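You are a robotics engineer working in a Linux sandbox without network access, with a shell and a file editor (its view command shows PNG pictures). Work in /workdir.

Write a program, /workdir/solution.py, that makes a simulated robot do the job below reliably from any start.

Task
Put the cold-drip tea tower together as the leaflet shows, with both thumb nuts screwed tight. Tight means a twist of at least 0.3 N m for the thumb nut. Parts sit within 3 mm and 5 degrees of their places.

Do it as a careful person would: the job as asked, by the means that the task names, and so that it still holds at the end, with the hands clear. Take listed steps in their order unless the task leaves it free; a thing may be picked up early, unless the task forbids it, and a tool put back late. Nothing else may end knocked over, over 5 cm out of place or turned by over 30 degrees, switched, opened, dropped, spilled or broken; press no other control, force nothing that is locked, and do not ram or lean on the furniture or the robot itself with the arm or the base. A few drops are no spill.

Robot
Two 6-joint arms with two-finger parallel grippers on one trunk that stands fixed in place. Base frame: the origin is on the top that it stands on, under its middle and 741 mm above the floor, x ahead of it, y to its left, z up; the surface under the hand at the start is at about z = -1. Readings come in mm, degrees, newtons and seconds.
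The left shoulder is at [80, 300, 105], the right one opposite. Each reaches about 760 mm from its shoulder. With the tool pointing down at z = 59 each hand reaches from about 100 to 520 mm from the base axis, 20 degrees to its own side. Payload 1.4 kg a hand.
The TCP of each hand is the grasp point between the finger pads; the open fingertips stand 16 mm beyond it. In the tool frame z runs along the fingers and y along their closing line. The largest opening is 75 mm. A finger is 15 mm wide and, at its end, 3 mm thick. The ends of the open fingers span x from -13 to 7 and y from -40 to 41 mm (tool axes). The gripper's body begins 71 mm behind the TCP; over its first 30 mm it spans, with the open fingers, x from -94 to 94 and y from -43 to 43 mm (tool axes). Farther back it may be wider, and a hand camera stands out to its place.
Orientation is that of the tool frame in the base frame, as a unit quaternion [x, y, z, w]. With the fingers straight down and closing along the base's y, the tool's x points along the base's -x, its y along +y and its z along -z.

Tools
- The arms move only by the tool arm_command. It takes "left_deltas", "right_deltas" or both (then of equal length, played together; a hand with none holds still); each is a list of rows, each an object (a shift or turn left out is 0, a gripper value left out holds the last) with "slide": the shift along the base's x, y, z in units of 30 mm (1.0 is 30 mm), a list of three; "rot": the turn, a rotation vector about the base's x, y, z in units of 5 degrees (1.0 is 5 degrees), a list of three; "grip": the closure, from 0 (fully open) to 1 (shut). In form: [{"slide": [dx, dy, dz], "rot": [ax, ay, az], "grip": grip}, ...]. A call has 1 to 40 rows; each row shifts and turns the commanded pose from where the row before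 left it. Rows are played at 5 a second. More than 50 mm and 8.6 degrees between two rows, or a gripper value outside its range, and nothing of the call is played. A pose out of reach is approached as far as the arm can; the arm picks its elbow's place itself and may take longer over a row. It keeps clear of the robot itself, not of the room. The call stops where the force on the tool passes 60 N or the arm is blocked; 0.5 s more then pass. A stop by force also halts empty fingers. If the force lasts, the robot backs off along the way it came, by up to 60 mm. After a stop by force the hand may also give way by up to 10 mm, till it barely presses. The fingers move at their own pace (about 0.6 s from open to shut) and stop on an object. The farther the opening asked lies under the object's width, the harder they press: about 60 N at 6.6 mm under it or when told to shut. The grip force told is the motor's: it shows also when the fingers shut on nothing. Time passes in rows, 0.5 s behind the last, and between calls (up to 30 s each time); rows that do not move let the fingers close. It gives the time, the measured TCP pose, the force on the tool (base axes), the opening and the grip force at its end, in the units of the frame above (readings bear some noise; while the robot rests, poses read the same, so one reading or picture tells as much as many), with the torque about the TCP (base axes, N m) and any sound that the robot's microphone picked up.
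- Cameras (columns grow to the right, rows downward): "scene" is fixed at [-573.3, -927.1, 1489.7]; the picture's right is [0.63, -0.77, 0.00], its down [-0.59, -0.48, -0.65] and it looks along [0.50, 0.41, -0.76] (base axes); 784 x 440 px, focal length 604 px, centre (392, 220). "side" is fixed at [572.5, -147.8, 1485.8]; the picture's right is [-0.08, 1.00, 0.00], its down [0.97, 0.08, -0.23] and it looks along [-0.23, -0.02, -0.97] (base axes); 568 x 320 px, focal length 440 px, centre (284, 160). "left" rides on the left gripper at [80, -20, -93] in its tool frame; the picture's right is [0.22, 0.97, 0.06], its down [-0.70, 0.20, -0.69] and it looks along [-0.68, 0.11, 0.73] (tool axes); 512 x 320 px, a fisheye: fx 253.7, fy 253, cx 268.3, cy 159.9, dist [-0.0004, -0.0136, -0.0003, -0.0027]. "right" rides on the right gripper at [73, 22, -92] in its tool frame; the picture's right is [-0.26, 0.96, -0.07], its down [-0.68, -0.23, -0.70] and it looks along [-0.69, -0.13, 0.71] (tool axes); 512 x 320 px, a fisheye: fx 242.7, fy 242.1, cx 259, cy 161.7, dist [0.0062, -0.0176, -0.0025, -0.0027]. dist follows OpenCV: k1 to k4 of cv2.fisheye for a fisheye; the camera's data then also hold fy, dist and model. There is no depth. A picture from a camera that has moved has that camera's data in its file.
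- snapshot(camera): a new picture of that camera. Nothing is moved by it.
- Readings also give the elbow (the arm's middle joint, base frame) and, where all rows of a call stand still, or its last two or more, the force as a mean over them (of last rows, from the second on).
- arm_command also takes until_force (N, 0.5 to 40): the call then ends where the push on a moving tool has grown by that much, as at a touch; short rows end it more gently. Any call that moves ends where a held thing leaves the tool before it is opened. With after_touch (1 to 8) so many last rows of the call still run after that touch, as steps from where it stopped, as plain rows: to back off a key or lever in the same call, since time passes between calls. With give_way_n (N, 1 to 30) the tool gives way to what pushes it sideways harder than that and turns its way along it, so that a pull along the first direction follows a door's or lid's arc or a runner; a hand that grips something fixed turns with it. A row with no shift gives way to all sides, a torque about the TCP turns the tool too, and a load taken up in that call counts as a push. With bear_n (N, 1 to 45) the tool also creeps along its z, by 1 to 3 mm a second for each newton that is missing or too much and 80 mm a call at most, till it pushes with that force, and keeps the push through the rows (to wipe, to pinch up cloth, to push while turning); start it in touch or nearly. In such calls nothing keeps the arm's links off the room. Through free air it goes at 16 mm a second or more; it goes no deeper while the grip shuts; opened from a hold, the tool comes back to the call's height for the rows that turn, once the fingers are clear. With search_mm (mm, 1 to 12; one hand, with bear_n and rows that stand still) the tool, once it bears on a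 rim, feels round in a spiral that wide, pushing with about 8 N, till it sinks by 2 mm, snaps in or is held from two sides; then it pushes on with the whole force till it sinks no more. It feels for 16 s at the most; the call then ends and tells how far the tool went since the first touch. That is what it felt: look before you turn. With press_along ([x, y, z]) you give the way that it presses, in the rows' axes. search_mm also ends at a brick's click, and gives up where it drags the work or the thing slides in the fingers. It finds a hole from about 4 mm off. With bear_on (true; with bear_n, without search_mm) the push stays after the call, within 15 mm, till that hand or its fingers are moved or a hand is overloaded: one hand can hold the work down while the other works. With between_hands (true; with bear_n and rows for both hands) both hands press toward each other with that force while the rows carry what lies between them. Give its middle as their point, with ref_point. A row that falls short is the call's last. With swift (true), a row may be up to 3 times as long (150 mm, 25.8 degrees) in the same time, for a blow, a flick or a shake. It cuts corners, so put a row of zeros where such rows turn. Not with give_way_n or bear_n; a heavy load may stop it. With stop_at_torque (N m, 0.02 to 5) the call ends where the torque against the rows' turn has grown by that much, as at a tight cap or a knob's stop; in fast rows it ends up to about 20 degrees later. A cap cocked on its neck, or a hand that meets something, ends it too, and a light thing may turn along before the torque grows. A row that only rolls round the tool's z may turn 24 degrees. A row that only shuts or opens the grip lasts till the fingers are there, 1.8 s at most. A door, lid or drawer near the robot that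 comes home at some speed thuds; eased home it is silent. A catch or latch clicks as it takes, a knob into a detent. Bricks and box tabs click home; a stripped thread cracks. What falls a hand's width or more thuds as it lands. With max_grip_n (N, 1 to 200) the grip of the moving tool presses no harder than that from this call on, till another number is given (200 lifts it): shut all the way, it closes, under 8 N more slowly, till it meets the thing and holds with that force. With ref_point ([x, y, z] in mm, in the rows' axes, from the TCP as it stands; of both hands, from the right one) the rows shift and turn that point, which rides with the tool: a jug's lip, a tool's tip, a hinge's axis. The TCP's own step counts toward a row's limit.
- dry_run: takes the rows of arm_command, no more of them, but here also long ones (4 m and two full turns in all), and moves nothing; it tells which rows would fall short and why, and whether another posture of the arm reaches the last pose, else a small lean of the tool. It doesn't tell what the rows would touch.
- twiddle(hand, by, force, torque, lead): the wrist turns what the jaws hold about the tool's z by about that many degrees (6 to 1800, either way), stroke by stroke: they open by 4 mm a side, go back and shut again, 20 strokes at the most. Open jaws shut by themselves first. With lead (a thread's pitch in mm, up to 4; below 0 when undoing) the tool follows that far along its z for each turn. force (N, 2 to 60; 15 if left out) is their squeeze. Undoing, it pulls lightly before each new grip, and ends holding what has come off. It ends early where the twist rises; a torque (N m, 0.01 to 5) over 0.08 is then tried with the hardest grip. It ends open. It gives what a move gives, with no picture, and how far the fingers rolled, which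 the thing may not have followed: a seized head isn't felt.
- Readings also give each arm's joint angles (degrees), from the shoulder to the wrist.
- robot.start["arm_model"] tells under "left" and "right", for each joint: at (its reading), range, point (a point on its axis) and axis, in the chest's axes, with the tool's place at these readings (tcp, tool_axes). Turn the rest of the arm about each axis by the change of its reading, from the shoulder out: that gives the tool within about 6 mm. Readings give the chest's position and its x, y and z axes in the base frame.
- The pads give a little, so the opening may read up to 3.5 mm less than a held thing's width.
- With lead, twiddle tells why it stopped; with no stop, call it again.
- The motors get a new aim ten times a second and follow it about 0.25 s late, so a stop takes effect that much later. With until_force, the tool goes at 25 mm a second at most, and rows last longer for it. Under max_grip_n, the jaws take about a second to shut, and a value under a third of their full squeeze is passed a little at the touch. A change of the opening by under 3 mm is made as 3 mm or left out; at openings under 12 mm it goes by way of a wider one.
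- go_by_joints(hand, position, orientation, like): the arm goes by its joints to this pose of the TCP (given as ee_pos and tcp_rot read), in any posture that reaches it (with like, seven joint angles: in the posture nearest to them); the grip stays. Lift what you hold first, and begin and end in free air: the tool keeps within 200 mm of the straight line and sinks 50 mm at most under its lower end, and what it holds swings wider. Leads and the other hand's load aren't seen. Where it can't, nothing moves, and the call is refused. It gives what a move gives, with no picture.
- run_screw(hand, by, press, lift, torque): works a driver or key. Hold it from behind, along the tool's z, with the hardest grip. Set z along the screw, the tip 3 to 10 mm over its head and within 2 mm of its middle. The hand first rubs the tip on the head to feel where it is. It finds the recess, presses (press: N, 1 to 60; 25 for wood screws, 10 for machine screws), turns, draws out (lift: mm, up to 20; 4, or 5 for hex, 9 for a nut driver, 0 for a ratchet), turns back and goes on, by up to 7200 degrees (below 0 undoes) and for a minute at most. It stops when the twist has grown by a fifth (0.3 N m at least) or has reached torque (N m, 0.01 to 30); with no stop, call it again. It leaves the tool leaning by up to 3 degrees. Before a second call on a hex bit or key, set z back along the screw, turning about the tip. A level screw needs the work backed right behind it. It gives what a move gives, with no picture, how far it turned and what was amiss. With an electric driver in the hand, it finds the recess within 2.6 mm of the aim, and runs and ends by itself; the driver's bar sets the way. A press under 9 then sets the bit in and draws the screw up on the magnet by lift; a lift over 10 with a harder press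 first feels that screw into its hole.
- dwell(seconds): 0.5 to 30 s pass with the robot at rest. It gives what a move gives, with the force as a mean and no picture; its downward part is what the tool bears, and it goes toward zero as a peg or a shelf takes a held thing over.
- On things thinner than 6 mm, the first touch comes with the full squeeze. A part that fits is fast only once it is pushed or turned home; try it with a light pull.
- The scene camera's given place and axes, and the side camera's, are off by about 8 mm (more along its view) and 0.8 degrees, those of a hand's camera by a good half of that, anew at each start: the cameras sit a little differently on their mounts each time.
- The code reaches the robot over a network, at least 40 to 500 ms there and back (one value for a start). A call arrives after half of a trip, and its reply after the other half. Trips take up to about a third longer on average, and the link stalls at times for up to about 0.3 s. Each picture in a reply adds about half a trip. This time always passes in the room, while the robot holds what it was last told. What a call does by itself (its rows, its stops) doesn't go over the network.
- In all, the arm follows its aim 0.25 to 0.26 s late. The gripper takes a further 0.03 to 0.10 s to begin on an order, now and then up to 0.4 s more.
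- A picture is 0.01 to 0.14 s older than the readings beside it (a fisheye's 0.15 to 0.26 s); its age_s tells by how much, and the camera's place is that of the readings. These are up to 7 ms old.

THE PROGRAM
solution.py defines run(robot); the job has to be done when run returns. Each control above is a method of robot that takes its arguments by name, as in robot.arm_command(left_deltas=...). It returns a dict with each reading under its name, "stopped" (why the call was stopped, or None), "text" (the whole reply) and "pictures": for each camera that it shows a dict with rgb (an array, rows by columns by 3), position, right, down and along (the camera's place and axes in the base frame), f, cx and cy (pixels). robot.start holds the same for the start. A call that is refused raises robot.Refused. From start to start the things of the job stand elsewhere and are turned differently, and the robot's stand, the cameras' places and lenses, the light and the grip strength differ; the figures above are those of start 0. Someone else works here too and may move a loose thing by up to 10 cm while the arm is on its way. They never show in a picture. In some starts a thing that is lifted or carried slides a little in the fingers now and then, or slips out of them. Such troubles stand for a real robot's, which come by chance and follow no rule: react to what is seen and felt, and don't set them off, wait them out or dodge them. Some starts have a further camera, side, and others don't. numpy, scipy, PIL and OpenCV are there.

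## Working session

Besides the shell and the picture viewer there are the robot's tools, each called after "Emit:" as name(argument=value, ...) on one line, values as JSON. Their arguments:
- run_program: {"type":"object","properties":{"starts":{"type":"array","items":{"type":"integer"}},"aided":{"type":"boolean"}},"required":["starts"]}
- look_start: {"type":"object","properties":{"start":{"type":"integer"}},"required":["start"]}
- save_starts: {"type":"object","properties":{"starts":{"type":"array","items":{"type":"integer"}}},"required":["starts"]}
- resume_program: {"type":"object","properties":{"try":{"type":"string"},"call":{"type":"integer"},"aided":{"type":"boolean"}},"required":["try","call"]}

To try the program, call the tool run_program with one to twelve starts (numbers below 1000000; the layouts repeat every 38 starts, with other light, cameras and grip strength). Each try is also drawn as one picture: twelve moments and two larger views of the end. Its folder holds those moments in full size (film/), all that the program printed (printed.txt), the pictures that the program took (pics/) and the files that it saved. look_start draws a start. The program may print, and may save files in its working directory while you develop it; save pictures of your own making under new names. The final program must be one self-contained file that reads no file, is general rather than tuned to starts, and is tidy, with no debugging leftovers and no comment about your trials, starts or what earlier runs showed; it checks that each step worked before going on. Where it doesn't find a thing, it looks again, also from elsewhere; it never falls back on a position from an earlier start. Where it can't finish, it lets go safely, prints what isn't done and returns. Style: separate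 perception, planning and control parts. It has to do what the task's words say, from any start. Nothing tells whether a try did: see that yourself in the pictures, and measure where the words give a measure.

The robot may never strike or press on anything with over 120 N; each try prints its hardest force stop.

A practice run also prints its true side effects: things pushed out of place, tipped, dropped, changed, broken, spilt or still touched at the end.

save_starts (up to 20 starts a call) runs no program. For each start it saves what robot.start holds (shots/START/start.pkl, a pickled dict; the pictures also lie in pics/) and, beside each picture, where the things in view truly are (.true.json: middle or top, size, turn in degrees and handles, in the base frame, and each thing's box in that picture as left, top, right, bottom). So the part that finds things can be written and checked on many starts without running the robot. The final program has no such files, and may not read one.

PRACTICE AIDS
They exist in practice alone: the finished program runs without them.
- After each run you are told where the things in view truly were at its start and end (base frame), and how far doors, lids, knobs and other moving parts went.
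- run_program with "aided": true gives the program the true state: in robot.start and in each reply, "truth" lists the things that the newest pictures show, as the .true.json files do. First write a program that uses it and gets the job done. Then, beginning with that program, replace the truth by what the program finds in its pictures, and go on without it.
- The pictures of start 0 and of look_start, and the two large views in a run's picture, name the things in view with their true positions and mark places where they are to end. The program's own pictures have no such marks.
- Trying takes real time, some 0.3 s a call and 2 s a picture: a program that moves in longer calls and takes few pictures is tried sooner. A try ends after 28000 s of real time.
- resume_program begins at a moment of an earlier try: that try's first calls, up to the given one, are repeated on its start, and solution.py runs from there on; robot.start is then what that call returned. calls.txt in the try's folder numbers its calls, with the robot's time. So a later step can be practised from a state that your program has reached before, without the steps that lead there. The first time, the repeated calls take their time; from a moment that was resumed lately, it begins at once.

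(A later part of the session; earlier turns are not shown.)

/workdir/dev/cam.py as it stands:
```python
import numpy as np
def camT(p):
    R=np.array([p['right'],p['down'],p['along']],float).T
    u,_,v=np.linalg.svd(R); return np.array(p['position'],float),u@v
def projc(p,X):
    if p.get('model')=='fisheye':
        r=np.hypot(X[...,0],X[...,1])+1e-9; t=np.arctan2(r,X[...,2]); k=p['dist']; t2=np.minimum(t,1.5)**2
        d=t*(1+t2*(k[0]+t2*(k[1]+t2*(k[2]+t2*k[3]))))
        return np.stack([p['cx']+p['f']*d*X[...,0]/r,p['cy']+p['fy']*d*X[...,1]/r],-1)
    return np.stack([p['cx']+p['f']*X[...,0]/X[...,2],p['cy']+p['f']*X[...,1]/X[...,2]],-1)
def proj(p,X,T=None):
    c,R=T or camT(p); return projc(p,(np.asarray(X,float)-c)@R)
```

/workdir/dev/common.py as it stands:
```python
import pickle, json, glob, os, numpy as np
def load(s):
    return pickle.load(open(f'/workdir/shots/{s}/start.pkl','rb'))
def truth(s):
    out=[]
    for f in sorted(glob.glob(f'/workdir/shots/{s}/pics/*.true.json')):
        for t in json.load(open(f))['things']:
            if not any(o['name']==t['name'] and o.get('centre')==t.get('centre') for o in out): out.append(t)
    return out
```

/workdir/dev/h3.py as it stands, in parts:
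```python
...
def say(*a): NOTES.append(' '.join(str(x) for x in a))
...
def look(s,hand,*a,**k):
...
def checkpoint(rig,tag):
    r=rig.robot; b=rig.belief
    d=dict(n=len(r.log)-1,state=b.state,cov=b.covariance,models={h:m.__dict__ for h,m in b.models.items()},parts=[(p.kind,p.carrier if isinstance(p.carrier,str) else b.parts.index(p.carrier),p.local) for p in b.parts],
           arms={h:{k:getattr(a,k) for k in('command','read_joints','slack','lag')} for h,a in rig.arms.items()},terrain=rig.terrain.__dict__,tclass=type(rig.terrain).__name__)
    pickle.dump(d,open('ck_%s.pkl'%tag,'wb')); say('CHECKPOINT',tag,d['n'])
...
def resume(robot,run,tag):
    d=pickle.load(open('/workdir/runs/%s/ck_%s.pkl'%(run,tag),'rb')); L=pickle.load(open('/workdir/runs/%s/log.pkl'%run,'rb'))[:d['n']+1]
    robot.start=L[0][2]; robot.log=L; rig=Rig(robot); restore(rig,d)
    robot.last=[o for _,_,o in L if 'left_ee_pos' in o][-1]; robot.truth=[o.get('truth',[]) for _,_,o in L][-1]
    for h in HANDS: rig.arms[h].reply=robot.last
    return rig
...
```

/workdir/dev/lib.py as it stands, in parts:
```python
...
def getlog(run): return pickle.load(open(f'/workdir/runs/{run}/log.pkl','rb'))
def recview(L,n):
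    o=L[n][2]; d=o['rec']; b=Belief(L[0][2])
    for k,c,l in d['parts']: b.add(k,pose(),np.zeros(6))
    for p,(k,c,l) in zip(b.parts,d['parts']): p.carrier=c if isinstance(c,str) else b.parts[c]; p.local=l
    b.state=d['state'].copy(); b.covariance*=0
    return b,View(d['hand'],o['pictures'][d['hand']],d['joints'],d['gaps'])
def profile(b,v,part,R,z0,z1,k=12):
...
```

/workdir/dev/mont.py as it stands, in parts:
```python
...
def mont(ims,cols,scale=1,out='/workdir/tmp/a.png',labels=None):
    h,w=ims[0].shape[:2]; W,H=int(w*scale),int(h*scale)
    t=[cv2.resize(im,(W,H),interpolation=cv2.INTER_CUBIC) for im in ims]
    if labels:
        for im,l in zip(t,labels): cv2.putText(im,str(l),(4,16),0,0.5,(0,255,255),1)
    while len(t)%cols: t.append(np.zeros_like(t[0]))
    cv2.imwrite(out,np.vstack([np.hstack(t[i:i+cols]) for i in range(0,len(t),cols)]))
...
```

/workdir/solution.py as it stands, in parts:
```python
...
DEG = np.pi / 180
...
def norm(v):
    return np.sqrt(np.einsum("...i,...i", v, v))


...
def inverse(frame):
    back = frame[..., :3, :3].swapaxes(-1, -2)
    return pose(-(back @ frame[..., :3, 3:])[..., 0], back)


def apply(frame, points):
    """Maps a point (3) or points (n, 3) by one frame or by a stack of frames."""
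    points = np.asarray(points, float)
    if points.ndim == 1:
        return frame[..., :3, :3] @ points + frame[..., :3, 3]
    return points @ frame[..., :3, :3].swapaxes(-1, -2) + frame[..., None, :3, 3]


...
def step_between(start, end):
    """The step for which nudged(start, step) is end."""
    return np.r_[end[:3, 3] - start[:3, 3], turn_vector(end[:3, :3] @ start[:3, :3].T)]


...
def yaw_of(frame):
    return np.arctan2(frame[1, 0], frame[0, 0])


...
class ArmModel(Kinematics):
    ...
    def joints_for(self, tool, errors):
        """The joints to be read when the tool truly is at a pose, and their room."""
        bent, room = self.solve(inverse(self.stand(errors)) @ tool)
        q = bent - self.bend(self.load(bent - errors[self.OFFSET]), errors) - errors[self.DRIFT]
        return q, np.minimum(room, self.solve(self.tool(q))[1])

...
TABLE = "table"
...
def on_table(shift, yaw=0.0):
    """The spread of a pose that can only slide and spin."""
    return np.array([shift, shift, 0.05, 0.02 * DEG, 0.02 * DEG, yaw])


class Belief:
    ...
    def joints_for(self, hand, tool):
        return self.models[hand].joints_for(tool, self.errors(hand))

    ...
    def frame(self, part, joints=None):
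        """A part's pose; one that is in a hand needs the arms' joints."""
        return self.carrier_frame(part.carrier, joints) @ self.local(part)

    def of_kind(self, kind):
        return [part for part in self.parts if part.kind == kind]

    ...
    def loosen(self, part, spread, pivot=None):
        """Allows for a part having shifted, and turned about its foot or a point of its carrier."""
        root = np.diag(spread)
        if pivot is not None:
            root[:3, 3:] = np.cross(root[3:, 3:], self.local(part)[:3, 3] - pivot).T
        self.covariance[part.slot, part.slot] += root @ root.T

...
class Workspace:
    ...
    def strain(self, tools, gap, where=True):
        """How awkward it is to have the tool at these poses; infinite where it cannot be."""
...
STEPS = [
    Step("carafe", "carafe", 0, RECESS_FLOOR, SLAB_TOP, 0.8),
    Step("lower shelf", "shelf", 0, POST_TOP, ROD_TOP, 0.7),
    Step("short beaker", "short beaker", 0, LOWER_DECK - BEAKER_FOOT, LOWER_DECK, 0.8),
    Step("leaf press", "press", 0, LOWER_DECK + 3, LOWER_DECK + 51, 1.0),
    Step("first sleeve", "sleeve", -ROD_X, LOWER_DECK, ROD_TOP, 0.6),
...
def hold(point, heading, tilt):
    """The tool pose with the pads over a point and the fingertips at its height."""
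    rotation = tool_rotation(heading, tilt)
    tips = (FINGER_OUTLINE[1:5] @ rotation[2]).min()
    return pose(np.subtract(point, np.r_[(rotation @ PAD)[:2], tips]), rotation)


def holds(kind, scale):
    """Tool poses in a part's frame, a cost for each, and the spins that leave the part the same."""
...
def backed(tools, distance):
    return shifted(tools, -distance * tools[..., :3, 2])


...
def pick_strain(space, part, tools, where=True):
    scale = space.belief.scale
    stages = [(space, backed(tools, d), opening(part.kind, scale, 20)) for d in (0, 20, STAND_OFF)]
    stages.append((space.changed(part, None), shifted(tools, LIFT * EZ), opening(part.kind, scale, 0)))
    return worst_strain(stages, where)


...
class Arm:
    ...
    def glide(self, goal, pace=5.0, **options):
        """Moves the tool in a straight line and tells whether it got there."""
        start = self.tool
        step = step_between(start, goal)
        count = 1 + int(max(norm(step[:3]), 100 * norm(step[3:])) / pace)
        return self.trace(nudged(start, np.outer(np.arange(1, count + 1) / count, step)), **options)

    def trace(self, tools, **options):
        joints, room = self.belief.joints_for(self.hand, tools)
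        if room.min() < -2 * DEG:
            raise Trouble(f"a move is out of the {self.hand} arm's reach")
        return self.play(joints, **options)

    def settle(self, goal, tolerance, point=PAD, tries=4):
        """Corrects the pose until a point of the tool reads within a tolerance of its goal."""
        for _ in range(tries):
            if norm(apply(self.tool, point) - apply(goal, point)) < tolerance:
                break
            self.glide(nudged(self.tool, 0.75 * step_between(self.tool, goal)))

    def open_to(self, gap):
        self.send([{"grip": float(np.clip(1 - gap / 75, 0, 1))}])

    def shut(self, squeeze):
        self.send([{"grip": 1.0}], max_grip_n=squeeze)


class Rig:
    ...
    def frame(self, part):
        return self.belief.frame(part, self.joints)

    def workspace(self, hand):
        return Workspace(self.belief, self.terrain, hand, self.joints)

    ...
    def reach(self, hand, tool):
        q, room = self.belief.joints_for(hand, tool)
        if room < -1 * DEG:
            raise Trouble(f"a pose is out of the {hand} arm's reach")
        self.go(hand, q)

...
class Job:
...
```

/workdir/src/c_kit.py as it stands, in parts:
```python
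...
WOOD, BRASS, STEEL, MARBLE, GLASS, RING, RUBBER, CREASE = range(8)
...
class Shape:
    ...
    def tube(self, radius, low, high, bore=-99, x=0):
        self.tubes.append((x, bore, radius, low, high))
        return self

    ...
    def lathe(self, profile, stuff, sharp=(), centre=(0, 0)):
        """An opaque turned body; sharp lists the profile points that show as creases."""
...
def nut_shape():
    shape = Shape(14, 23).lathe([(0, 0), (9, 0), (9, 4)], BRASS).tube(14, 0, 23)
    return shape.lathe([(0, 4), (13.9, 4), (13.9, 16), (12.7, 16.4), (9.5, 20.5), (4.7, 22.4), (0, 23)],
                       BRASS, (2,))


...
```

```bash
cd /workdir && cut -c1-170 runs/011_start1/notes.txt | grep -v CHECK
```

```text
nut [190.0, -39.0, 239.0] yaw -51.0 tilt 0 base [261.0, -67.0, 115.0] -21.0
  look 293 l t464 gap39.4 [0.5 0.0 0.4]  | nut 56%/254 in base [-75.0  -0.2 231.3] lean 0.1 err[ 0.6 -0.5  0.9] | base 80% err[ 0.3  0.4 -0.0]
25 ..................................######################........................................................................................
30 ............................################################....................................................................................
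35 ........................###################################.....................................................................................
40 ......................#####################################.....................................................................................
45 .....................######################################.....................................................................................
50 ....................######################################......................................................................................
55 ....................#######################################.....................................................................................
  look 296 l t469 gap39.4 [ 0.6 -0.3  2.5]  | base 49% err[ 0.3  0.4 -0.0]
stroke 0 97.5 gap 25.4 nut [190.0, -39.0, 239.0] yaw -56.0 tilt 0 base [261.0, -67.0, 115.0] -21.0
    [-2.3  0.1 -2.6] [-14.0 -20.0  11.0] [ 0.2 -0.6  0.1 -0.1 -0.1 -0.2] nut [190.0, -39.0, 239.0] yaw -76.0 tilt 0 base [261.0, -67.0, 115.0] -21.0
    [-2.6  2.7 -0.6] [11.0 -2.0  9.0] [-0.1 -0.4  0.5  0.2  0.0 -0.5] nut [190.0, -39.0, 239.0] yaw -101.0 tilt 0 base [261.0, -67.0, 115.0] -21.0
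    [-3.5  1.3  0.1] [20.0 -3.0  7.0] [ 0.0 -0.4  0.3  0.4 -0.0 -0.9] nut [190.0, -39.0, 239.0] yaw -126.0 tilt 0 base [261.0, -67.0, 115.0] -21.0
    [-5.5  3.7  1.1] [ 1.0 -5.0  5.0] [ 0.2 -0.1  0.5  0.2  0.1 -0.2] nut [190.0, -39.0, 239.0] yaw -151.0 tilt 0 base [261.0, -67.0, 115.0] -21.0
  look 306 l t481 gap40.2 [ 0.8 -1.2  1.8]  | nut 50%/209 in base [-75.3  -0.1 230.8] lean 0.2 err[ 0.4 -0.4  0.4] | base 58% err[ 0.3  0.4 -0.0]
  look 309 l t488 gap40.2 [ 0.4  4.3 -4.9]  | base 88% err[ 0.4  0.4 -0.0]
stroke 1 97.5 gap 25.4 nut [190.0, -39.0, 239.0] yaw -147.0 tilt 0 base [261.0, -67.0, 115.0] -21.0
    [ 1.4 -6.0  3.1] [15.0  8.0  5.0] [-0.5  1.1 -1.0  0.5  0.1 -0.4] nut [190.0, -39.0, 239.0] yaw -167.0 tilt 0 base [261.0, -67.0, 115.0] -21.0
    [-3.4  2.5 -3.6] [ 0.0  0.0 13.0] [-0.3  1.0 -0.9  0.5 -0.0 -0.3] nut [190.0, -39.0, 239.0] yaw 168.0 tilt 0 base [261.0, -67.0, 115.0] -21.0
    [-4.7  0.0 -0.8] [12.0 -1.0 16.0] [-0.3  0.9 -0.8  0.3 -0.1 -0.8] nut [190.0, -39.0, 239.0] yaw 143.0 tilt 0 base [261.0, -67.0, 115.0] -21.0
    [-6.3  0.6 -0.3] [8.0 0.0 8.0] [ 0.9  0.9 -0.6  0.5 -0.2 -0.4] nut [190.0, -39.0, 239.0] yaw 118.0 tilt 0 base [261.0, -67.0, 115.0] -21.0
  look 320 l t501 gap40.2 [-0.7  0.2 -0.4]  | nut 56%/218 in base [-75.4  -0.1 230.5] lean 0.2 err[ 0.3 -0.3  0.1] | base 64% err[ 0.4 -0.6  0.0]
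  look 323 l t508 gap40.2 [0.7 0.8 0.1]  | base 73% err[ 0.4 -0.6  0.0]
stroke 2 97.5 gap 25.4 nut [190.0, -39.0, 239.0] yaw 122.0 tilt 0 base [261.0, -67.0, 115.0] -21.0
    [ 0.2 -4.4  3.8] [25.0 15.0  9.0] [-0.5 -0.3  0.2  0.0  0.2 -0.4] nut [190.0, -39.0, 239.0] yaw 102.0 tilt 0 base [261.0, -67.0, 115.0] -21.0
    [-3.0  0.2 -1.5] [34.0 -3.0 14.0] [-0.0  0.1  0.4  0.4  0.1 -0.1] nut [190.0, -39.0, 239.0] yaw 77.0 tilt 0 base [261.0, -67.0, 115.0] -21.0
    [-4.6  0.7 -0.5] [ 17.0 -16.0   8.0] [-0.1 -0.0  0.3  0.2  0.1 -0.3] nut [190.0, -39.0, 238.0] yaw 53.0 tilt 0 base [261.0, -67.0, 115.0] -21.0
    [-6.1  0.9  0.1] [-3.0 -2.0  8.0] [ 0.1  0.2  0.3  0.1  0.2 -0.3] nut [190.0, -39.0, 238.0] yaw 27.0 tilt 0 base [261.0, -67.0, 115.0] -21.0
  look 332 l t519 gap40.2 [-1.7  1.1 -0.9]  | nut 52%/217 in base [-75.4  -0.0 230.3] lean 0.2 err[ 0.3 -0.3  0.9] | base 58% err[0.4 0.4 0.0]
  look 335 l t525 gap40.2 [ 1.8  3.9 -4.6]  | base 64% err[0.4 0.4 0.0]
stroke 3 97.5 gap 25.4 nut [190.0, -39.0, 238.0] yaw 31.0 tilt 0 base [261.0, -66.0, 115.0] -21.0
    [ 0.3 -5.2  2.7] [7.0 4.0 9.0] [-0.2 -0.2  0.6 -0.2  0.0 -0.3] nut [190.0, -39.0, 238.0] yaw 11.0 tilt 0 base [261.0, -66.0, 115.0] -21.0
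    [-3.0  0.2 -5.5] [-2.0 -5.0  9.0] [-0.7 -0.5  0.8 -0.3  0.1 -0.5] nut [190.0, -39.0, 238.0] yaw -14.0 tilt 0 base [261.0, -66.0, 115.0] -21.0
    [-4.5  1.1 -4.8] [-8.0 -8.0 14.0] [-0.3 -0.1  1.0 -0.2  0.0 -0.1] nut [190.0, -39.0, 238.0] yaw -39.0 tilt 0 base [261.0, -66.0, 115.0] -21.0
    [-6.4  1.2 -1.4] [-18.0   4.0   1.0] [-0.3 -0.7  0.7 -0.1  0.2 -0.3] nut [190.0, -39.0, 238.0] yaw -63.0 tilt 0 base [261.0, -66.0, 115.0] -21.0
  look 346 l t538 gap39.4 [-4.3  0.5 -4.2]  | nut 52%/214 in base [-75.5  -0.0 230.0] lean 0.2 err[ 0.3 -0.2  0.6] | base 48% err[ 0.4 -0.6  0.0]
  look 349 l t544 gap39.4 [ 0.9  4.9 -4.9] 
stroke 4 97.5 gap 25.4 nut [190.0, -39.0, 238.0] yaw -57.0 tilt 0 base [261.0, -66.0, 115.0] -21.0
    [-0.4 -3.0  6.4] [35.0 15.0  5.0] [ 0.2 -0.9 -0.0  0.1 -0.0  0.0] nut [190.0, -39.0, 238.0] yaw -77.0 tilt 0 base [261.0, -66.0, 115.0] -21.0
    [-2.4  2.0  0.0] [19.0 -1.0 10.0] [ 0.3 -0.8  0.2  0.1  0.0 -0.2] nut [190.0, -39.0, 238.0] yaw -102.0 tilt 0 base [261.0, -66.0, 115.0] -21.0
    [-3.3  2.2 -0.5] [ 21.0 -15.0   8.0] [-0.2 -0.7  0.4  0.0  0.0 -0.4] nut [190.0, -39.0, 238.0] yaw -127.0 tilt 0 base [261.0, -66.0, 115.0] -21.0
    [-4.6  2.4 -1.0] [-2.0 -5.0  7.0] [ 0.0 -0.1  0.0  0.2  0.0 -0.5] nut [190.0, -39.0, 238.0] yaw -152.0 tilt 0 base [261.0, -67.0, 115.0] -21.0
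  look 357 l t555 gap40.2 [-4.2  2.0 -3.2]  | nut 51%/217 in base [-75.5  -0.0 229.6] lean 0.3 err[ 0.3 -0.2  0.2] | base 61% err[ 0.4 -0.6  0.0]
  look 360 l t561 gap40.2 [ 0.8  4.0 -4.5] 
stroke 5 97.5 gap 25.4 nut [190.0, -39.0, 238.0] yaw -148.0 tilt 0 base [261.0, -67.0, 115.0] -21.0
    [-0.5 -2.3  4.4] [24.0 17.0  8.0] [-0.1 -0.4 -0.2  0.2 -0.0 -0.2] nut [190.0, -39.0, 238.0] yaw -168.0 tilt 0 base [261.0, -67.0, 115.0] -21.0
    [-3.0  5.2 -4.1] [-27.0 -12.0  12.0] [-0.1 -0.0  0.0 -0.2 -0.2 -0.1] nut [190.0, -39.0, 238.0] yaw 167.0 tilt 0 base [261.0, -67.0, 115.0] -21.0
    [-2.6  2.1 -3.2] [ 23.0 -12.0  12.0] [-0.2 -0.2 -0.2  0.2 -0.1 -0.3] nut [190.0, -39.0, 238.0] yaw 143.0 tilt 0 base [261.0, -67.0, 115.0] -21.0
    [-5.5  1.9  1.1] [11.0 -2.0  6.0] [ 0.0  0.2 -0.2  0.1  0.1 -0.6] nut [190.0, -39.0, 237.0] yaw 118.0 tilt 0 base [261.0, -67.0, 115.0] -21.0
  look 368 l t572 gap40.2 [-3.9  2.3 -3.1]  | nut 55%/217 in base [-75.5  -0.0 229.3] lean 0.3 err[ 0.3 -0.2  0.9] | base 57% err[0.4 0.4 0.0]
  look 371 l t578 gap40.2 [ 0.6  3.6 -4.1] 
stroke 6 100.0 gap 25.4 nut [190.0, -39.0, 237.0] yaw 122.0 tilt 0 base [261.0, -67.0, 115.0] -21.0
    [-0.1 -3.2  6.0] [25.0 17.0 14.0] [-0.4  0.1  0.3 -0.2 -0.2 -0.7] nut [190.0, -39.0, 237.0] yaw 102.0 tilt 0 base [261.0, -67.0, 115.0] -21.0
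    [-1.9  3.9 -1.8] [19.0  5.0  9.0] [-0.8  0.0  0.6 -0.0  0.0 -1.0] nut [190.0, -39.0, 237.0] yaw 78.0 tilt 0 base [261.0, -67.0, 115.0] -21.0
    [-3.9 -0.4 -5.2] [ 17.0 -10.0  12.0] [-0.1  0.0  0.5  0.0  0.0 -0.5] nut [190.0, -39.0, 237.0] yaw 52.0 tilt 0 base [261.0, -67.0, 115.0] -21.0
    [-5.5  1.7  0.0] [ 19.0 -21.0   7.0] [-0.3  0.4  0.8  0.2 -0.0 -0.3] nut [190.0, -39.0, 237.0] yaw 27.0 tilt 0 base [261.0, -67.0, 115.0] -21.0
  look 380 l t590 gap40.2 [ 0.1 -0.4 -0.3]  | nut 52%/219 in base [-75.5  -0.0 229.0] lean 0.3 err[ 0.2 -0.2  0.7] | base 65% err[0.4 0.4 0.0]
  look 383 l t596 gap40.2 [ 0.4  4.4 -3.8] 
stroke 7 100.0 gap 25.4 nut [190.0, -39.0, 237.0] yaw 34.0 tilt 0 base [261.0, -67.0, 115.0] -21.0
    [ 0.6 -4.3  3.4] [25.0  9.0 13.0] [-0.1 -0.1  0.2  0.1  0.0 -0.3] nut [190.0, -39.0, 237.0] yaw 14.0 tilt 0 base [261.0, -67.0, 115.0] -21.0
    [-2.4  1.3 -3.5] [11.0 -8.0  8.0] [ 0.0  0.1  0.4 -0.0  0.0 -0.1] nut [190.0, -39.0, 237.0] yaw -11.0 tilt 0 base [261.0, -67.0, 115.0] -21.0
    [-4.0  2.9 -5.7] [-23.0  -3.0  11.0] [-0.4  0.0  0.3 -0.1  0.1 -0.4] nut [190.0, -39.0, 237.0] yaw -36.0 tilt 0 base [261.0, -67.0, 115.0] -21.0
    [-5.1  2.9 -5.2] [-19.0   0.0  11.0] [-0.2  0.2  0.4  0.0  0.3 -0.5] nut [190.0, -39.0, 237.0] yaw -61.0 tilt 0 base [261.0, -67.0, 115.0] -21.0
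  look 391 l t606 gap40.2 [-4.2  2.5 -3.8]  | nut 54%/217 in base [-75.5  -0.0 228.7] lean 0.3 err[ 0.2 -0.2  0.3] | base 57% err[ 0.4  0.4 -0.0]
  look 394 l t613 gap40.2 [ 1.5  0.1 -1.9] 
stroke 8 100.0 gap 25.4 nut [190.0, -39.0, 237.0] yaw -59.0 tilt 0 base [261.0, -67.0, 115.0] -21.0
    [-1.1 -1.8  6.6] [12.0  8.0 12.0] [-0.9 -0.6  0.1 -0.2 -0.1 -0.9] nut [190.0, -39.0, 237.0] yaw -78.0 tilt 0 base [261.0, -67.0, 115.0] -21.0
    [-0.7 -0.9 -1.1] [ 0.0 -2.0 12.0] [-0.8 -0.7  0.1 -0.1  0.1 -0.7] nut [190.0, -39.0, 237.0] yaw -103.0 tilt 0 base [261.0, -67.0, 115.0] -21.0
    [-4.3  2.3  0.2] [-19.0  -2.0  12.0] [-0.2 -0.3  0.3 -0.3  0.1 -0.3] nut [190.0, -39.0, 237.0] yaw -128.0 tilt 0 base [261.0, -67.0, 115.0] -21.0
    [-5.6  2.5  1.2] [-18.0  -4.0  10.0] [-0.0 -0.0  0.1 -0.1  0.2 -0.7] nut [190.0, -39.0, 236.0] yaw -153.0 tilt 0 base [261.0, -67.0, 115.0] -21.0
  look 402 l t623 gap40.2 [-3.3  2.9 -3.4]  | nut 53%/227 in base [-75.6  -0.1 228.5] lean 0.4 err[ 0.2 -0.2  1.1] | base 59% err[ 0.4  0.4 -0.0]
  look 405 l t630 gap40.2 [ 0.5  4.0 -4.7] 
stroke 9 100.0 gap 25.4 nut [190.0, -39.0, 236.0] yaw -148.0 tilt 0 base [261.0, -67.0, 115.0] -21.0
    [-0.7 -2.7  4.7] [18.0 21.0  7.0] [-0.4 -0.5 -0.2 -0.2 -0.1 -0.6] nut [190.0, -39.0, 236.0] yaw -167.0 tilt 0 base [261.0, -67.0, 115.0] -21.0
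    [-1.5 -0.6 -0.3] [20.0  8.0  7.0] [-0.5 -0.5 -0.0 -0.0 -0.0 -0.7] nut [190.0, -39.0, 236.0] yaw 168.0 tilt 0 base [261.0, -67.0, 115.0] -21.0
    [-3.8  3.1  0.0] [ -2.0 -13.0   8.0] [ 0.3 -0.2  0.0  0.0 -0.0 -0.2] nut [190.0, -39.0, 236.0] yaw 143.0 tilt 0 base [261.0, -67.0, 115.0] -21.0
    [-4.4  2.7 -0.8] [-22.0   0.0   8.0] [ 0.4  0.5 -0.2  0.0 -0.0 -0.2] nut [190.0, -39.0, 236.0] yaw 118.0 tilt 0 base [261.0, -67.0, 115.0] -21.0
  look 415 l t642 gap40.2 [-0.3  0.3  0.2]  | nut 48%/217 in base [-75.6  -0.1 228.4] lean 0.4 err[ 0.2 -0.2  1.0] | base 47% err[0.4 0.4 0.0]
  look 418 l t648 gap40.2 [ 1.3  3.6 -4.6] 
stroke 10 100.0 gap 25.4 nut [190.0, -39.0, 236.0] yaw 122.0 tilt 0 base [261.0, -67.0, 115.0] -21.0
    [-0.4 -3.4  4.9] [-5.0 -3.0  5.0] [-0.8 -0.7  0.1 -0.1 -0.1 -1.1] nut [190.0, -39.0, 236.0] yaw 103.0 tilt 0 base [261.0, -67.0, 115.0] -21.0
    [-3.4  3.6 -0.1] [23.0 -7.0 11.0] [-0.7 -0.5  0.1  0.1  0.1 -0.7] nut [190.0, -39.0, 236.0] yaw 78.0 tilt 0 base [261.0, -67.0, 115.0] -21.0
    [-4.2  4.0  0.5] [ 15.0 -11.0  11.0] [-0.8 -0.5  0.4 -0.3  0.1 -0.8] nut [190.0, -39.0, 236.0] yaw 53.0 tilt 0 base [261.0, -67.0, 115.0] -21.0
    [-4.8  2.6  0.7] [-11.0   4.0   8.0] [-0.1 -0.0  0.3 -0.1  0.2 -0.6] nut [190.0, -39.0, 236.0] yaw 28.0 tilt 0 base [261.0, -67.0, 115.0] -21.0
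  look 426 l t658 gap40.2 [ 4.7 -2.8  2.8]  | nut 51%/218 in base [-75.6  -0.1 227.9] lean 0.4 err[ 0.2 -0.2  0.5] | base 61% err[0.4 0.4 0.0]
  look 429 l t665 gap40.2 [ 1.7  3.7 -5.7] 
stroke 11 100.0 gap 25.4 nut [190.0, -39.0, 236.0] yaw 31.0 tilt 0 base [260.0, -67.0, 115.0] -21.0
    [ 1.3 -4.5  0.7] [-17.0  -3.0   7.0] [-0.2 -0.1  0.6 -0.4 -0.2 -1.0] nut [190.0, -39.0, 236.0] yaw 12.0 tilt 0 base [260.0, -67.0, 115.0] -21.0
    [-2.8  0.2 -1.0] [18.0 -8.0  2.0] [-1.1 -0.3  0.8 -0.1  0.1 -0.8] nut [190.0, -39.0, 236.0] yaw -13.0 tilt 0 base [260.0, -67.0, 115.0] -21.0
    [-3.6  2.5  0.1] [  2.0 -10.0   9.0] [ 0.0 -0.1  1.1 -0.0  0.1 -0.3] nut [190.0, -39.0, 236.0] yaw -38.0 tilt 0 base [260.0, -67.0, 115.0] -21.0
    [-5.2  2.9 -1.0] [-13.0   8.0   5.0] [-0.6  0.1  0.8 -0.2  0.3 -0.6] nut [190.0, -39.0, 236.0] yaw -63.0 tilt 0 base [260.0, -67.0, 115.0] -21.0
  look 440 l t678 gap40.5 [ 2.3 -2.7  2.2]  | nut 56%/217 in base [-75.6  -0.1 227.5] lean 0.3 err[ 0.2 -0.2  0.1] | base 57% err[1.4 0.4 0.0]
  look 443 l t684 gap40.5 [ 2.0  2.8 -4.0] 
stroke 12 100.0 gap 25.4 nut [190.0, -40.0, 236.0] yaw -57.0 tilt 0 base [260.0, -67.0, 115.0] -21.0
    [ 1.2 -3.6  4.6] [22.0 17.0  6.0] [-0.6 -0.1 -0.2 -0.1  0.0 -0.6] nut [190.0, -39.0, 235.0] yaw -77.0 tilt 0 base [260.0, -67.0, 115.0] -21.0
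    [-1.0  0.3  0.5] [ 1.0 -5.0 12.0] [-0.4  0.2 -0.3 -0.1  0.1 -0.3] nut [190.0, -40.0, 235.0] yaw -102.0 tilt 0 base [260.0, -67.0, 115.0] -21.0
    [-4.5  3.7 -2.3] [19.0 -9.0 11.0] [-0.8 -0.0  0.0  0.0  0.2 -0.8] nut [190.0, -39.0, 235.0] yaw -127.0 tilt 0 base [260.0, -67.0, 115.0] -21.0
    [-4.1  3.4 -0.1] [ 3.0 -1.0  7.0] [ 0.2  0.3  0.2  0.1  0.2 -0.6] nut [190.0, -40.0, 235.0] yaw -152.0 tilt 0 base [260.0, -67.0, 115.0] -21.0
  look 452 l t695 gap40.2 [ 1.6 -2.2  1.5]  | nut 53%/219 in base [-75.6  -0.1 227.2] lean 0.3 err[0.2 0.8 0.8] | base 57% err[1.3 0.4 0.0]
  look 455 l t702 gap40.2 [ 0.8  4.7 -3.4] 
stroke 13 100.0 gap 25.4 nut [190.0, -39.0, 235.0] yaw -149.0 tilt 0 base [260.0, -67.0, 115.0] -21.0
    [-0.6 -2.6  3.4] [15.0 13.0 14.0] [-0.8 -0.4  0.1  0.2  0.1 -0.8] nut [190.0, -39.0, 235.0] yaw -168.0 tilt 0 base [260.0, -67.0, 115.0] -21.0
    [-2.3  3.7 -0.2] [-28.0  -8.0  11.0] [-0.8  0.0  0.1 -0.2 -0.0 -0.7] nut [190.0, -39.0, 235.0] yaw 167.0 tilt 0 base [260.0, -67.0, 115.0] -21.0
    [-2.7 -1.3  0.0] [-20.0   5.0  11.0] [-0.8 -0.1  0.0 -0.1  0.1 -0.8] nut [190.0, -39.0, 235.0] yaw 142.0 tilt 0 base [260.0, -67.0, 115.0] -21.0
    [-5.4  1.7  0.4] [-14.0   6.0   7.0] [-0.3  0.3 -0.1 -0.1  0.2 -0.5] nut [190.0, -39.0, 235.0] yaw 117.0 tilt 0 base [260.0, -67.0, 115.0] -21.0
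  look 464 l t713 gap40.2 [ 1.7 -2.6  0.7]  | nut 55%/217 in base [-75.6  -0.1 226.9] lean 0.3 err[ 0.1 -0.2  0.6] | base 66% err[1.3 0.4 0.0]
real 487.90883016586304
```

```bash
cd /workdir && cat > dev/e5.py <<'E'
def tn(robot): 
    t=max([t for t in robot.truth if t['name']=='thumb nut'],key=lambda t:t['centre'][2]); bb=[t for t in robot.truth if 'base' in t['name']]
    return 'nut %s yaw %s tilt %s'%(t['centre'],t['yaw'],t['tilt'])+(' base %s %s'%(bb[0]['centre'],bb[0]['yaw']) if bb else '')
def main(robot):
    rig=resume(robot,'011_start1','s13'); job=Job(rig); b=rig.belief
    step=STEPS[7]; hand='left'; arm=rig.arms[hand]; part=[p for p in b.of_kind('nut') if p.carrier==job.base][0]
    F=rig.frame(part); sp=rig.workspace(hand); H=np.arange(-180,180,2.5)*DEG; tilt=45*DEG
    T=np.array([hold(apply(F,(0,0,4)),h,tilt) for h in H]); H=H[np.isfinite(sp.strain(T,40))&(b.joints_for(hand,T)[1]>2*DEG)][::-1]
    def tools(n): return np.array([hold(apply(rig.frame(part),(0,0,4)),h,tilt) for h in np.linspace(H[0],H[-1],n)])
    arm.glide(tools(2)[-1],8); big=0
    for stroke in range(12):
        arm.trace(tools(14)[::-1][1:]); arm.shut(200); z=(inverse(rig.frame(job.base))@rig.frame(part))[2,3]/b.scale
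        say('stroke',stroke,(H[0]-H[-1])/DEG,'gap',arm.gap,tn(robot)); checkpoint(rig,'t%d'%stroke)
        for c in (np.array_split(tools(50),25) if z<224.8 else [tools(14)[1:]]):
            arm.trace(c,**({} if z<224.8 else dict(stop_at_torque=.4))); m=abs(arm.reply[hand+'_moment'][2]); big+=m>.25
            if m>.15 or len(c)>5: say('   ',np.array(arm.reply[hand+'_wrist_force']),100*np.array(arm.reply[hand+'_moment']),step_between(arm.tool,c[-1])/[1,1,1,DEG,DEG,DEG],'%.1f'%(yaw_of(arm.tool)/DEG),tn(robot))
            if m>2 or big>18: break
        arm.open_to(40); b.loosen(part,np.array([0,0,1,0,0,0])); rig.look(hand,[part])
        if big>8 or m>2: break
E
cat src/*.py dev/aid.py dev/h3.py dev/e5.py > solution.py; grep CHECK runs/011_start1/notes.txt | tail -1
cd dev; cat > pr.py <<'E'
from lib import *
L=getlog('011_start1'); ims=[]
for n in (293,296,306,309,440,443):
    b,v=recview(L,n); p=[p for p in b.of_kind('nut') if p.carrier!=TABLE][0]; ims.append(profile(b,v,p,22,-12,28))
mont(ims,3)
E
python pr.py
```

```text
CHECKPOINT s13 464
```

View /workdir/tmp/a.png

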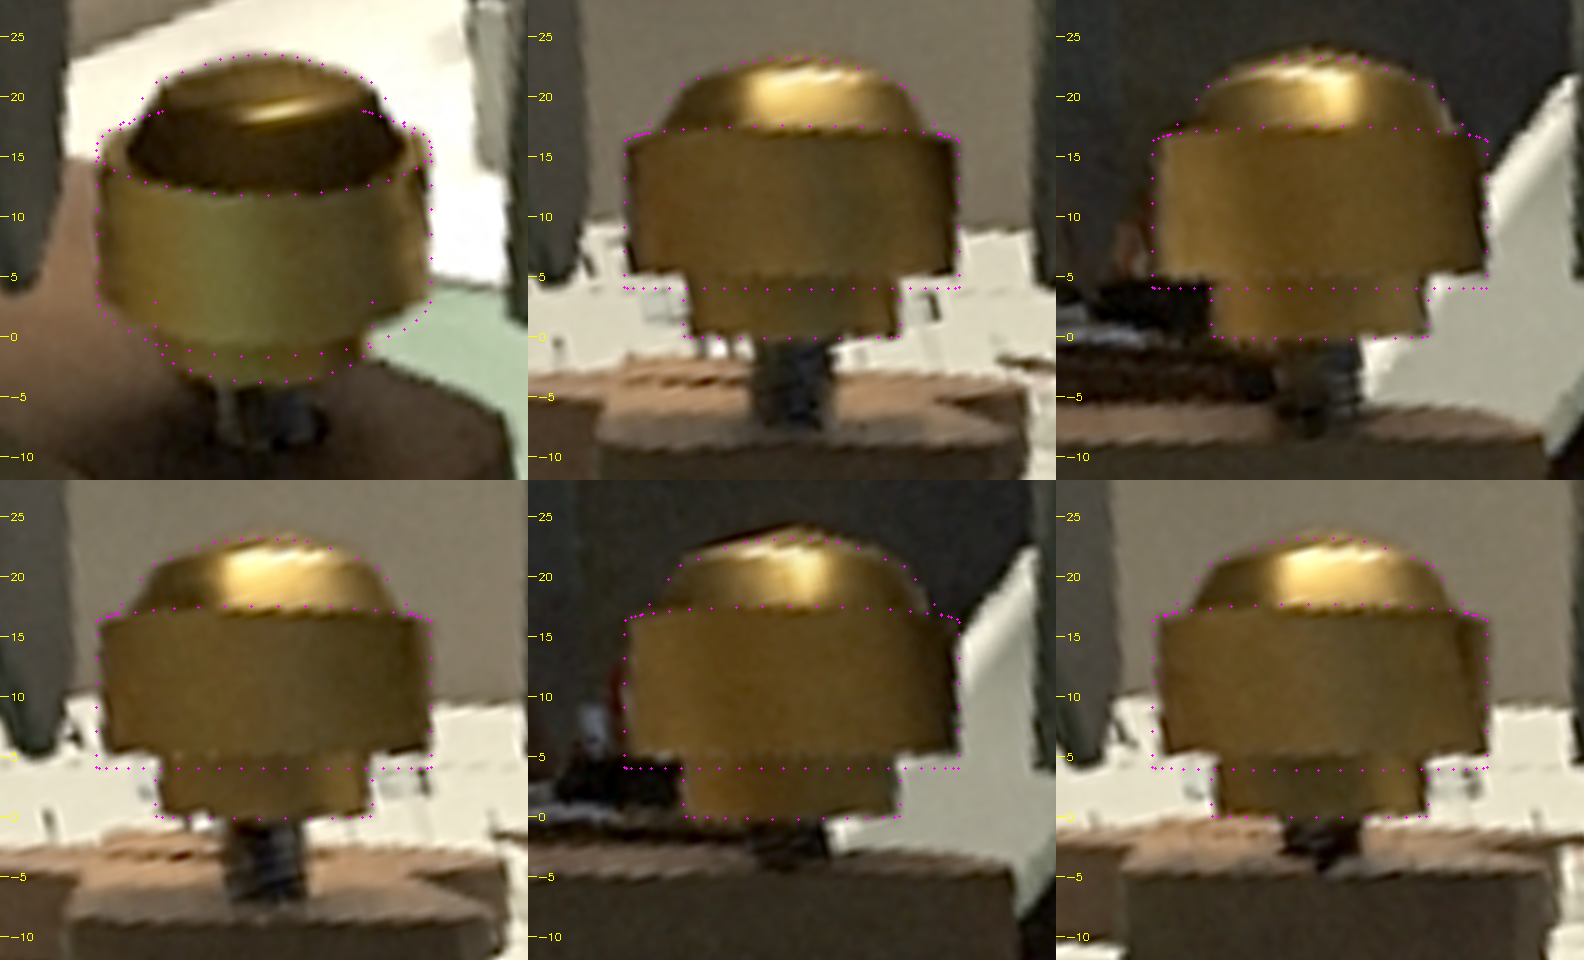

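Emit:
resume_program(try="011_start1", call=464, aided=true)

```text
start 1: the program ran to its end; ended at 855 s after 99 calls; force stops 0; side effects: the hand isn't clear of drip base; picture: runs/012_start1/film.png
truly, at the start (base frame, mm): marble tower base middle [262.0, -67.0, 115.0], turned -21.0 degrees; glass carafe middle [403.0, -258.0, 39.0], turned -67.0 degrees; walnut shelf middle [220.0, 162.0, 1.0], turned 36.0 degrees; walnut shelf middle [365.0, 197.0, 1.0], turned -88.0 degrees; short glass beaker middle [468.0, -138.0, 28.0], turned 105.0 degrees; tall glass beaker middle [149.0, -235.0, 42.0], turned -99.0 degrees; leaf press middle [301.0, -315.0, 28.0], turned -162.0 degrees; walnut lid middle [382.0, -470.0, 10.0], turned 74.0 degrees; brass sleeve middle [299.0, 314.0, 46.0], turned 60.0 degrees; brass sleeve middle [355.0, 328.0, 46.0], turned -54.0 degrees; thumb nut middle [468.0, 120.0, 6.0], turned 4.0 degrees; thumb nut middle [286.0, 57.0, 6.0], turned 111.0 degrees; peg board middle [337.0, 333.0, 9.0], turned -79.0 degrees; leaflet middle [645.0, -344.0, 128.0], turned -93.0 degrees; tea leaf carton middle [623.0, 415.0, 61.0], turned -91.0 degrees
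truly, at the end (base frame, mm): marble tower base middle [245.0, -94.0, 115.0], turned -48.0 degrees; glass carafe middle [244.0, -94.0, 55.0], turned -40.0 degrees; walnut shelf middle [245.0, -94.0, 120.0], turned -48.0 degrees; walnut shelf middle [244.0, -95.0, 214.0], turned 132.0 degrees; short glass beaker middle [246.0, -95.0, 143.0], turned 109.0 degrees; tall glass beaker middle [149.0, -235.0, 42.0], turned -99.0 degrees; leaf press middle [247.0, -94.0, 163.0], turned -175.0 degrees; walnut lid middle [382.0, -470.0, 10.0], turned 74.0 degrees; brass sleeve middle [194.0, -39.0, 167.0], turned -87.0 degrees; brass sleeve middle [295.0, -150.0, 167.0], turned 177.0 degrees; thumb nut middle [194.0, -38.0, 232.0], turned -57.0 degrees; thumb nut middle [286.0, 57.0, 6.0], turned 111.0 degrees
```

```bash
cd /workdir && cut -c1-220 runs/012_start1/notes.txt
```

```text
stroke 0 92.50000000000001 gap 25.4 nut [190.0, -40.0, 235.0] yaw 121.0 tilt 0 base [260.0, -67.0, 115.0] -21.0
CHECKPOINT t0 467
    [-5.2  3.3 -5.6] [ 0.0 -3.0  9.0] [-0.3  0.4  0.4  0.2  0.3 -0.7] 52.9 nut [190.0, -40.0, 235.0] yaw 29.0 tilt 0 base [260.0, -67.0, 115.0] -21.0
  look 470 l t723 gap40.5 [ 2.0 -2.6  2.8]  | nut 57%/205 in base [-75.6  -0.1 226.8] lean 0.3 err[0.1 0.8 0.4] | base 95% err[1.3 0.4 0.0]
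stroke 1 92.50000000000001 gap 25.4 nut [190.0, -40.0, 235.0] yaw 31.0 tilt 0 base [260.0, -67.0, 115.0] -21.0
CHECKPOINT t1 472
    [-5.3  3.5 -4.4] [-7.0 13.0  6.0] [ 0.0  0.4  0.7  0.1  0.1 -0.7] 53.1 nut [190.0, -40.0, 234.0] yaw -61.0 tilt 0 base [260.0, -67.0, 115.0] -21.0
  look 475 l t733 gap40.5 [-3.0  1.9 -3.0]  | nut 60%/205 in base [-75.6  -0.1 226.4] lean 0.3 err[0.1 0.8 1.1] | base 94% err[1.3 0.4 0.0]
stroke 2 92.50000000000001 gap 25.4 nut [189.0, -40.0, 234.0] yaw -59.0 tilt 0 base [260.0, -67.0, 115.0] -21.0
CHECKPOINT t2 477
    [-4.8  2.1 -3.5] [ 7.0 -4.0 11.0] [-0.1  0.3  0.4  0.2  0.2 -0.9] 53.1 nut [189.0, -40.0, 234.0] yaw -150.0 tilt 0 base [260.0, -67.0, 115.0] -21.0
  look 480 l t742 gap40.2 [-0.5 -0.5  0.2]  | nut 59%/205 in base [-75.6  -0.1 226.1] lean 0.3 err[1.1 0.8 0.8] | base 89% err[1.3 0.4 0.0]
stroke 3 92.50000000000001 gap 25.4 nut [189.0, -40.0, 234.0] yaw -149.0 tilt 0 base [260.0, -67.0, 115.0] -21.0
CHECKPOINT t3 482
    [-3.5  3.7  0.2] [-15.0   6.0   9.0] [ 0.1 -0.7  0.4 -0.1  0.3 -0.5] 52.8 nut [189.0, -40.0, 234.0] yaw 120.0 tilt 0 base [260.0, -67.0, 115.0] -21.0
  look 485 l t752 gap40.2 [0.2 1.6 1.6]  | nut 58%/205 in base [-75.6  -0.1 225.7] lean 0.3 err[1.1 0.8 0.3] | base 91% err[1.3 0.4 0.0]
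stroke 4 92.50000000000001 gap 25.7 nut [189.0, -40.0, 234.0] yaw 120.0 tilt 0 base [260.0, -67.0, 115.0] -21.0
CHECKPOINT t4 487
    [-6.5  3.1 -9.1] [-18.0  -3.0   8.0] [-1.0 -1.1  1.2 -0.4  0.6 -0.7] 53.0 nut [189.0, -39.0, 233.0] yaw 29.0 tilt 0 base [260.0, -67.0, 115.0] -21.0
  look 490 l t761 gap39.7 [-3.7  2.5 -4.0]  | nut 62%/206 in base [-75.6  -0.1 225.4] lean 0.3 err[ 1.1 -0.2  1.0] | base 95% err[1.3 0.4 0.0]
stroke 5 92.50000000000001 gap 25.4 nut [189.0, -39.0, 233.0] yaw 31.0 tilt 0 base [260.0, -67.0, 115.0] -21.0
CHECKPOINT t5 492
    [-4.7  3.5 -1.3] [ 3.0 -5.0  8.0] [-0.3 -0.8  0.1 -0.2  0.3 -0.9] 53.3 nut [189.0, -39.0, 233.0] yaw -60.0 tilt 0 base [260.0, -67.0, 115.0] -21.0
  look 495 l t770 gap40.2 [-3.3  2.9 -2.7]  | nut 64%/206 in base [-75.6  -0.1 225.2] lean 0.3 err[ 1.1 -0.2  0.8] | base 89% err[1.3 0.4 0.0]
stroke 6 92.50000000000001 gap 25.4 nut [189.0, -39.0, 233.0] yaw -59.0 tilt 0 base [260.0, -67.0, 115.0] -21.0
CHECKPOINT t6 497
    [-6.1  1.8 -3.7] [  7.0 -16.0  11.0] [-0.4 -0.6  0.4 -0.1  0.4 -0.7] 52.9 nut [189.0, -39.0, 233.0] yaw -151.0 tilt 0 base [260.0, -66.0, 115.0] -21.0
  look 500 l t780 gap40.2 [ 1.7 -3.0  2.5]  | nut 63%/205 in base [-75.6  -0.1 224.9] lean 0.3 err[ 1.1 -0.2  0.5] | base 91% err[ 1.3 -0.6  0.0]
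stroke 7 92.50000000000001 gap 25.4 nut [189.0, -39.0, 233.0] yaw -149.0 tilt 0 base [260.0, -66.0, 115.0] -21.0
CHECKPOINT t7 502
    [-5.8  4.1 -6.9] [-7.0 -8.0  5.0] [ 0.0 -0.6  0.2 -0.1  0.3 -0.3] 52.6 nut [189.0, -39.0, 232.0] yaw 119.0 tilt 0 base [260.0, -66.0, 115.0] -21.0
  look 505 l t789 gap40.2 [ 2.5 -3.6  2.5]  | nut 60%/205 in base [-75.6  -0.1 224.6] lean 0.3 err[ 1.1 -0.2  1.2] | base 89% err[ 1.3 -0.6  0.0]
stroke 8 92.50000000000001 gap 25.4 nut [189.0, -39.0, 232.0] yaw 121.0 tilt 0 base [260.0, -66.0, 115.0] -21.0
CHECKPOINT t8 507
  look 534 l t822 gap40.2 [ 3.5 -3.2  3.5]  | nut 58%/203 in base [-75.6  -0.1 224.3] lean 0.2 err[ 1.1 -1.2  0.9] | base 91% err[ 1.3 -0.6  0.0]
stroke 9 92.50000000000001 gap 25.4 nut [189.0, -38.0, 232.0] yaw 31.0 tilt 0 base [260.0, -66.0, 115.0] -21.0
CHECKPOINT t9 536
    [-1.1 -3.3  8.5] [33.0  9.0 16.0] [ 0.2 -0.5 -0.4 -0.1 -0.1 -0.4] 117.1 nut [189.0, -38.0, 232.0] yaw 4.0 tilt 0 base [260.0, -66.0, 115.0] -21.0
    [-1.6  0.7  2.2] [  6.0 -10.0  17.0] [ 0.3 -0.6 -0.6  0.1  0.0  0.3] 108.8 nut [189.0, -39.0, 232.0] yaw -4.0 tilt 0 base [260.0, -66.0, 115.0] -21.0
    [-3.5  4.8  1.1] [13.0 -8.0 29.0] [-0.0 -0.5 -0.2  0.2 -0.0 -0.7] 102.4 nut [189.0, -39.0, 232.0] yaw -11.0 tilt 0 base [260.0, -66.0, 115.0] -21.0
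    [-4.0  5.2 -0.2] [-8.0 -6.0 26.0] [-0.7 -0.6 -0.1 -0.1 -0.0 -1.1] 98.9 nut [189.0, -39.0, 232.0] yaw -14.0 tilt 0 base [260.0, -66.0, 115.0] -21.0
    [-3.7  3.9 -0.5] [-16.0  -3.0  30.0] [-0.4 -0.5 -0.3 -0.3 -0.0 -0.7] 94.7 nut [189.0, -39.0, 232.0] yaw -18.0 tilt 0 base [260.0, -66.0, 115.0] -21.0
    [-4.5  2.9 -1.7] [ -3.0 -15.0  36.0] [ 0.1 -0.5 -0.3 -0.4 -0.1 -0.4] 90.8 nut [190.0, -38.0, 232.0] yaw -21.0 tilt 0 base [260.0, -66.0, 115.0] -22.0
    [-3.5  1.0  1.4] [17.0 -2.0 41.0] [ 0.1 -0.9 -0.3  0.0 -0.3 -0.7] 87.4 nut [190.0, -38.0, 232.0] yaw -25.0 tilt 0 base [260.0, -66.0, 115.0] -22.0
    [ 0.0 -1.5  6.4] [ 26.0 -10.0  61.0] [-0.7 -0.6 -0.4 -0.2 -0.2 -1.3] 84.2 nut [191.0, -38.0, 232.0] yaw -27.0 tilt 0 base [261.0, -67.0, 115.0] -22.0
    [-4.1  2.6 -0.5] [11.0 -5.0 44.0] [-1.1 -0.5 -0.3 -0.6 -0.2 -1.1] 80.3 nut [193.0, -37.0, 232.0] yaw -31.0 tilt 0 base [262.0, -68.0, 115.0] -24.0
    [-2.7  2.3  0.0] [12.0 19.0 41.0] [-1.5 -1.0 -0.6 -0.4 -0.0 -1.8] 77.1 nut [194.0, -37.0, 232.0] yaw -34.0 tilt 0 base [262.0, -70.0, 115.0] -26.0
    [-4.6  4.4 -2.9] [ -5.0 -24.0  60.0] [-3.3 -0.1 -0.5 -0.6  0.1 -1.4] 72.8 nut [196.0, -38.0, 232.0] yaw -38.0 tilt 0 base [262.0, -74.0, 115.0] -29.0
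    [-3.1  3.7  0.2] [ -9.0 -10.0  44.0] [-0.6  0.0 -0.2  0.0 -0.1 -0.9] 68.6 nut [193.0, -38.0, 232.0] yaw -42.0 tilt 0 base [256.0, -79.0, 115.0] -33.0
    [-4.1  2.4 -3.8] [-8.0  9.0 45.0] [-1.0 -0.8 -0.5 -0.2  0.2 -1.3] 65.0 nut [193.0, -37.0, 232.0] yaw -46.0 tilt 0 base [254.0, -82.0, 115.0] -37.0
    [-3.2  3.2 -0.7] [ -8.0 -13.0  39.0] [-2.9  0.1 -0.4 -0.3  0.2 -1.2] 61.2 nut [195.0, -38.0, 232.0] yaw -49.0 tilt 0 base [253.0, -87.0, 115.0] -40.0
    [-2.9  2.8 -0.1] [ 3.0 -8.0 35.0] [-1.3  0.1 -0.2 -0.4  0.3 -0.7] 57.0 nut [194.0, -38.0, 232.0] yaw -53.0 tilt 0 base [248.0, -91.0, 115.0] -44.0
    [-3.2  3.6 -1.0] [ -9.0 -13.0  40.0] [-1.4  0.3 -0.3 -0.1  0.2 -0.8] 53.2 nut [194.0, -38.0, 232.0] yaw -57.0 tilt 0 base [245.0, -94.0, 115.0] -48.0
  look 563 l t854 gap40.5 [-3.2  3.7 -3.6]  | nut 55%/165 in base [-75.6  -0.1 223.8] lean 0.3 err[-3.9 -1.2  0.4] | base 0% err[16.3 27.4  0.0]
real 358.44244718551636
```

```bash
cd /workdir && python - <<'E'
p='/workdir/src/c_kit.py'; s=open(p).read()
s=s.replace("""[(0, 0), (9, 0), (9, 4)], BRASS).tube(14, 0, 23)
    return shape.lathe([(0, 4), (13.9, 4), (13.9, 16), (12.7, 16.4), (9.5, 20.5), (4.7, 22.4), (0, 23)],
                       BRASS, (2,))""","""[(0, 0), (8.9, 0), (8.9, 5)], BRASS).tube(14, 0, 23)
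    shape.lathe([(0, 5), (13.8, 5), (13.8, 16), (0, 16)], BRASS, (2,))
    return shape.lathe([(11.3, 16), (9, 20.3), (4.7, 22.3), (0, 23)], BRASS)""")
open(p,'w').write(s)
E
cat > dev/e5.py <<'E'
def tn(robot): 
    t=max([t for t in robot.truth if t['name']=='thumb nut'],key=lambda t:t['centre'][2]); bb=[t for t in robot.truth if 'base' in t['name']]
    return 'nut %s yaw %s tilt %s'%(t['centre'],t['yaw'],t['tilt'])+(' base %s %s'%(bb[0]['centre'],bb[0]['yaw']) if bb else '')
def main(robot):
    rig=resume(robot,'012_start1','t9'); job=Job(rig); b=rig.belief
    step=STEPS[7]; hand='left'; arm=rig.arms[hand]; part=[p for p in b.of_kind('nut') if p.carrier==job.base][0]
    F=rig.frame(part); sp=rig.workspace(hand); H=np.arange(-180,180,2.5)*DEG; tilt=45*DEG
    T=np.array([hold(apply(F,(0,0,4)),h,tilt) for h in H]); H=H[np.isfinite(sp.strain(T,40))&(b.joints_for(hand,T)[1]>2*DEG)][::-1]
    def tools(n): return np.array([hold(apply(rig.frame(part),(0,0,4)),h,tilt) for h in np.linspace(H[0],H[-1],n)])
    sl=max(b.of_kind('sleeve'),key=lambda p:norm(rig.frame(p)[:2,3]-F[:2,3])); t,lk,spins=holds('sleeve',b.scale); G=rig.frame(sl)@spins@t[:,None]
    c=pick_strain(rig.workspace('right'),sl,G); g=G.reshape(-1,4,4)[c.argmin()]; say(np.isfinite(c).sum(),c.min()); o=rig.arms['right']
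    o.open_to(38); rig.reach('right',backed(g,55)); rig.look('right'); o.glide(g); rig.look('right'); o.settle(g,.6); o.shut(20); rig.look('right'); rig.look('left'); checkpoint(rig,'held')
    for stroke in range(3):
        if stroke: arm.trace(tools(14)[::-1][1:]); arm.shut(200)
        say('stroke',stroke,(H[0]-H[-1])/DEG,'gap',arm.gap,arm.reply['left_gripper_force'],tn(robot))
        for c in np.array_split(tools(39),13):
            arm.trace(c); m=abs(arm.reply[hand+'_moment'][2])
            say('   ',np.array(arm.reply[hand+'_wrist_force']),100*np.array(arm.reply[hand+'_moment']),step_between(arm.tool,c[-1])/[1,1,1,DEG,DEG,DEG],'%.1f'%(yaw_of(arm.tool)/DEG),tn(robot))
            if m>2.5: break
        arm.open_to(40); b.loosen(part,np.array([0,0,1,0,0,0])); b.loosen(job.base,on_table(1,.5*DEG)); rig.look(hand,[part])
E
cat src/*.py dev/aid.py dev/h3.py dev/e5.py > solution.py
```

```text
(no output)
```

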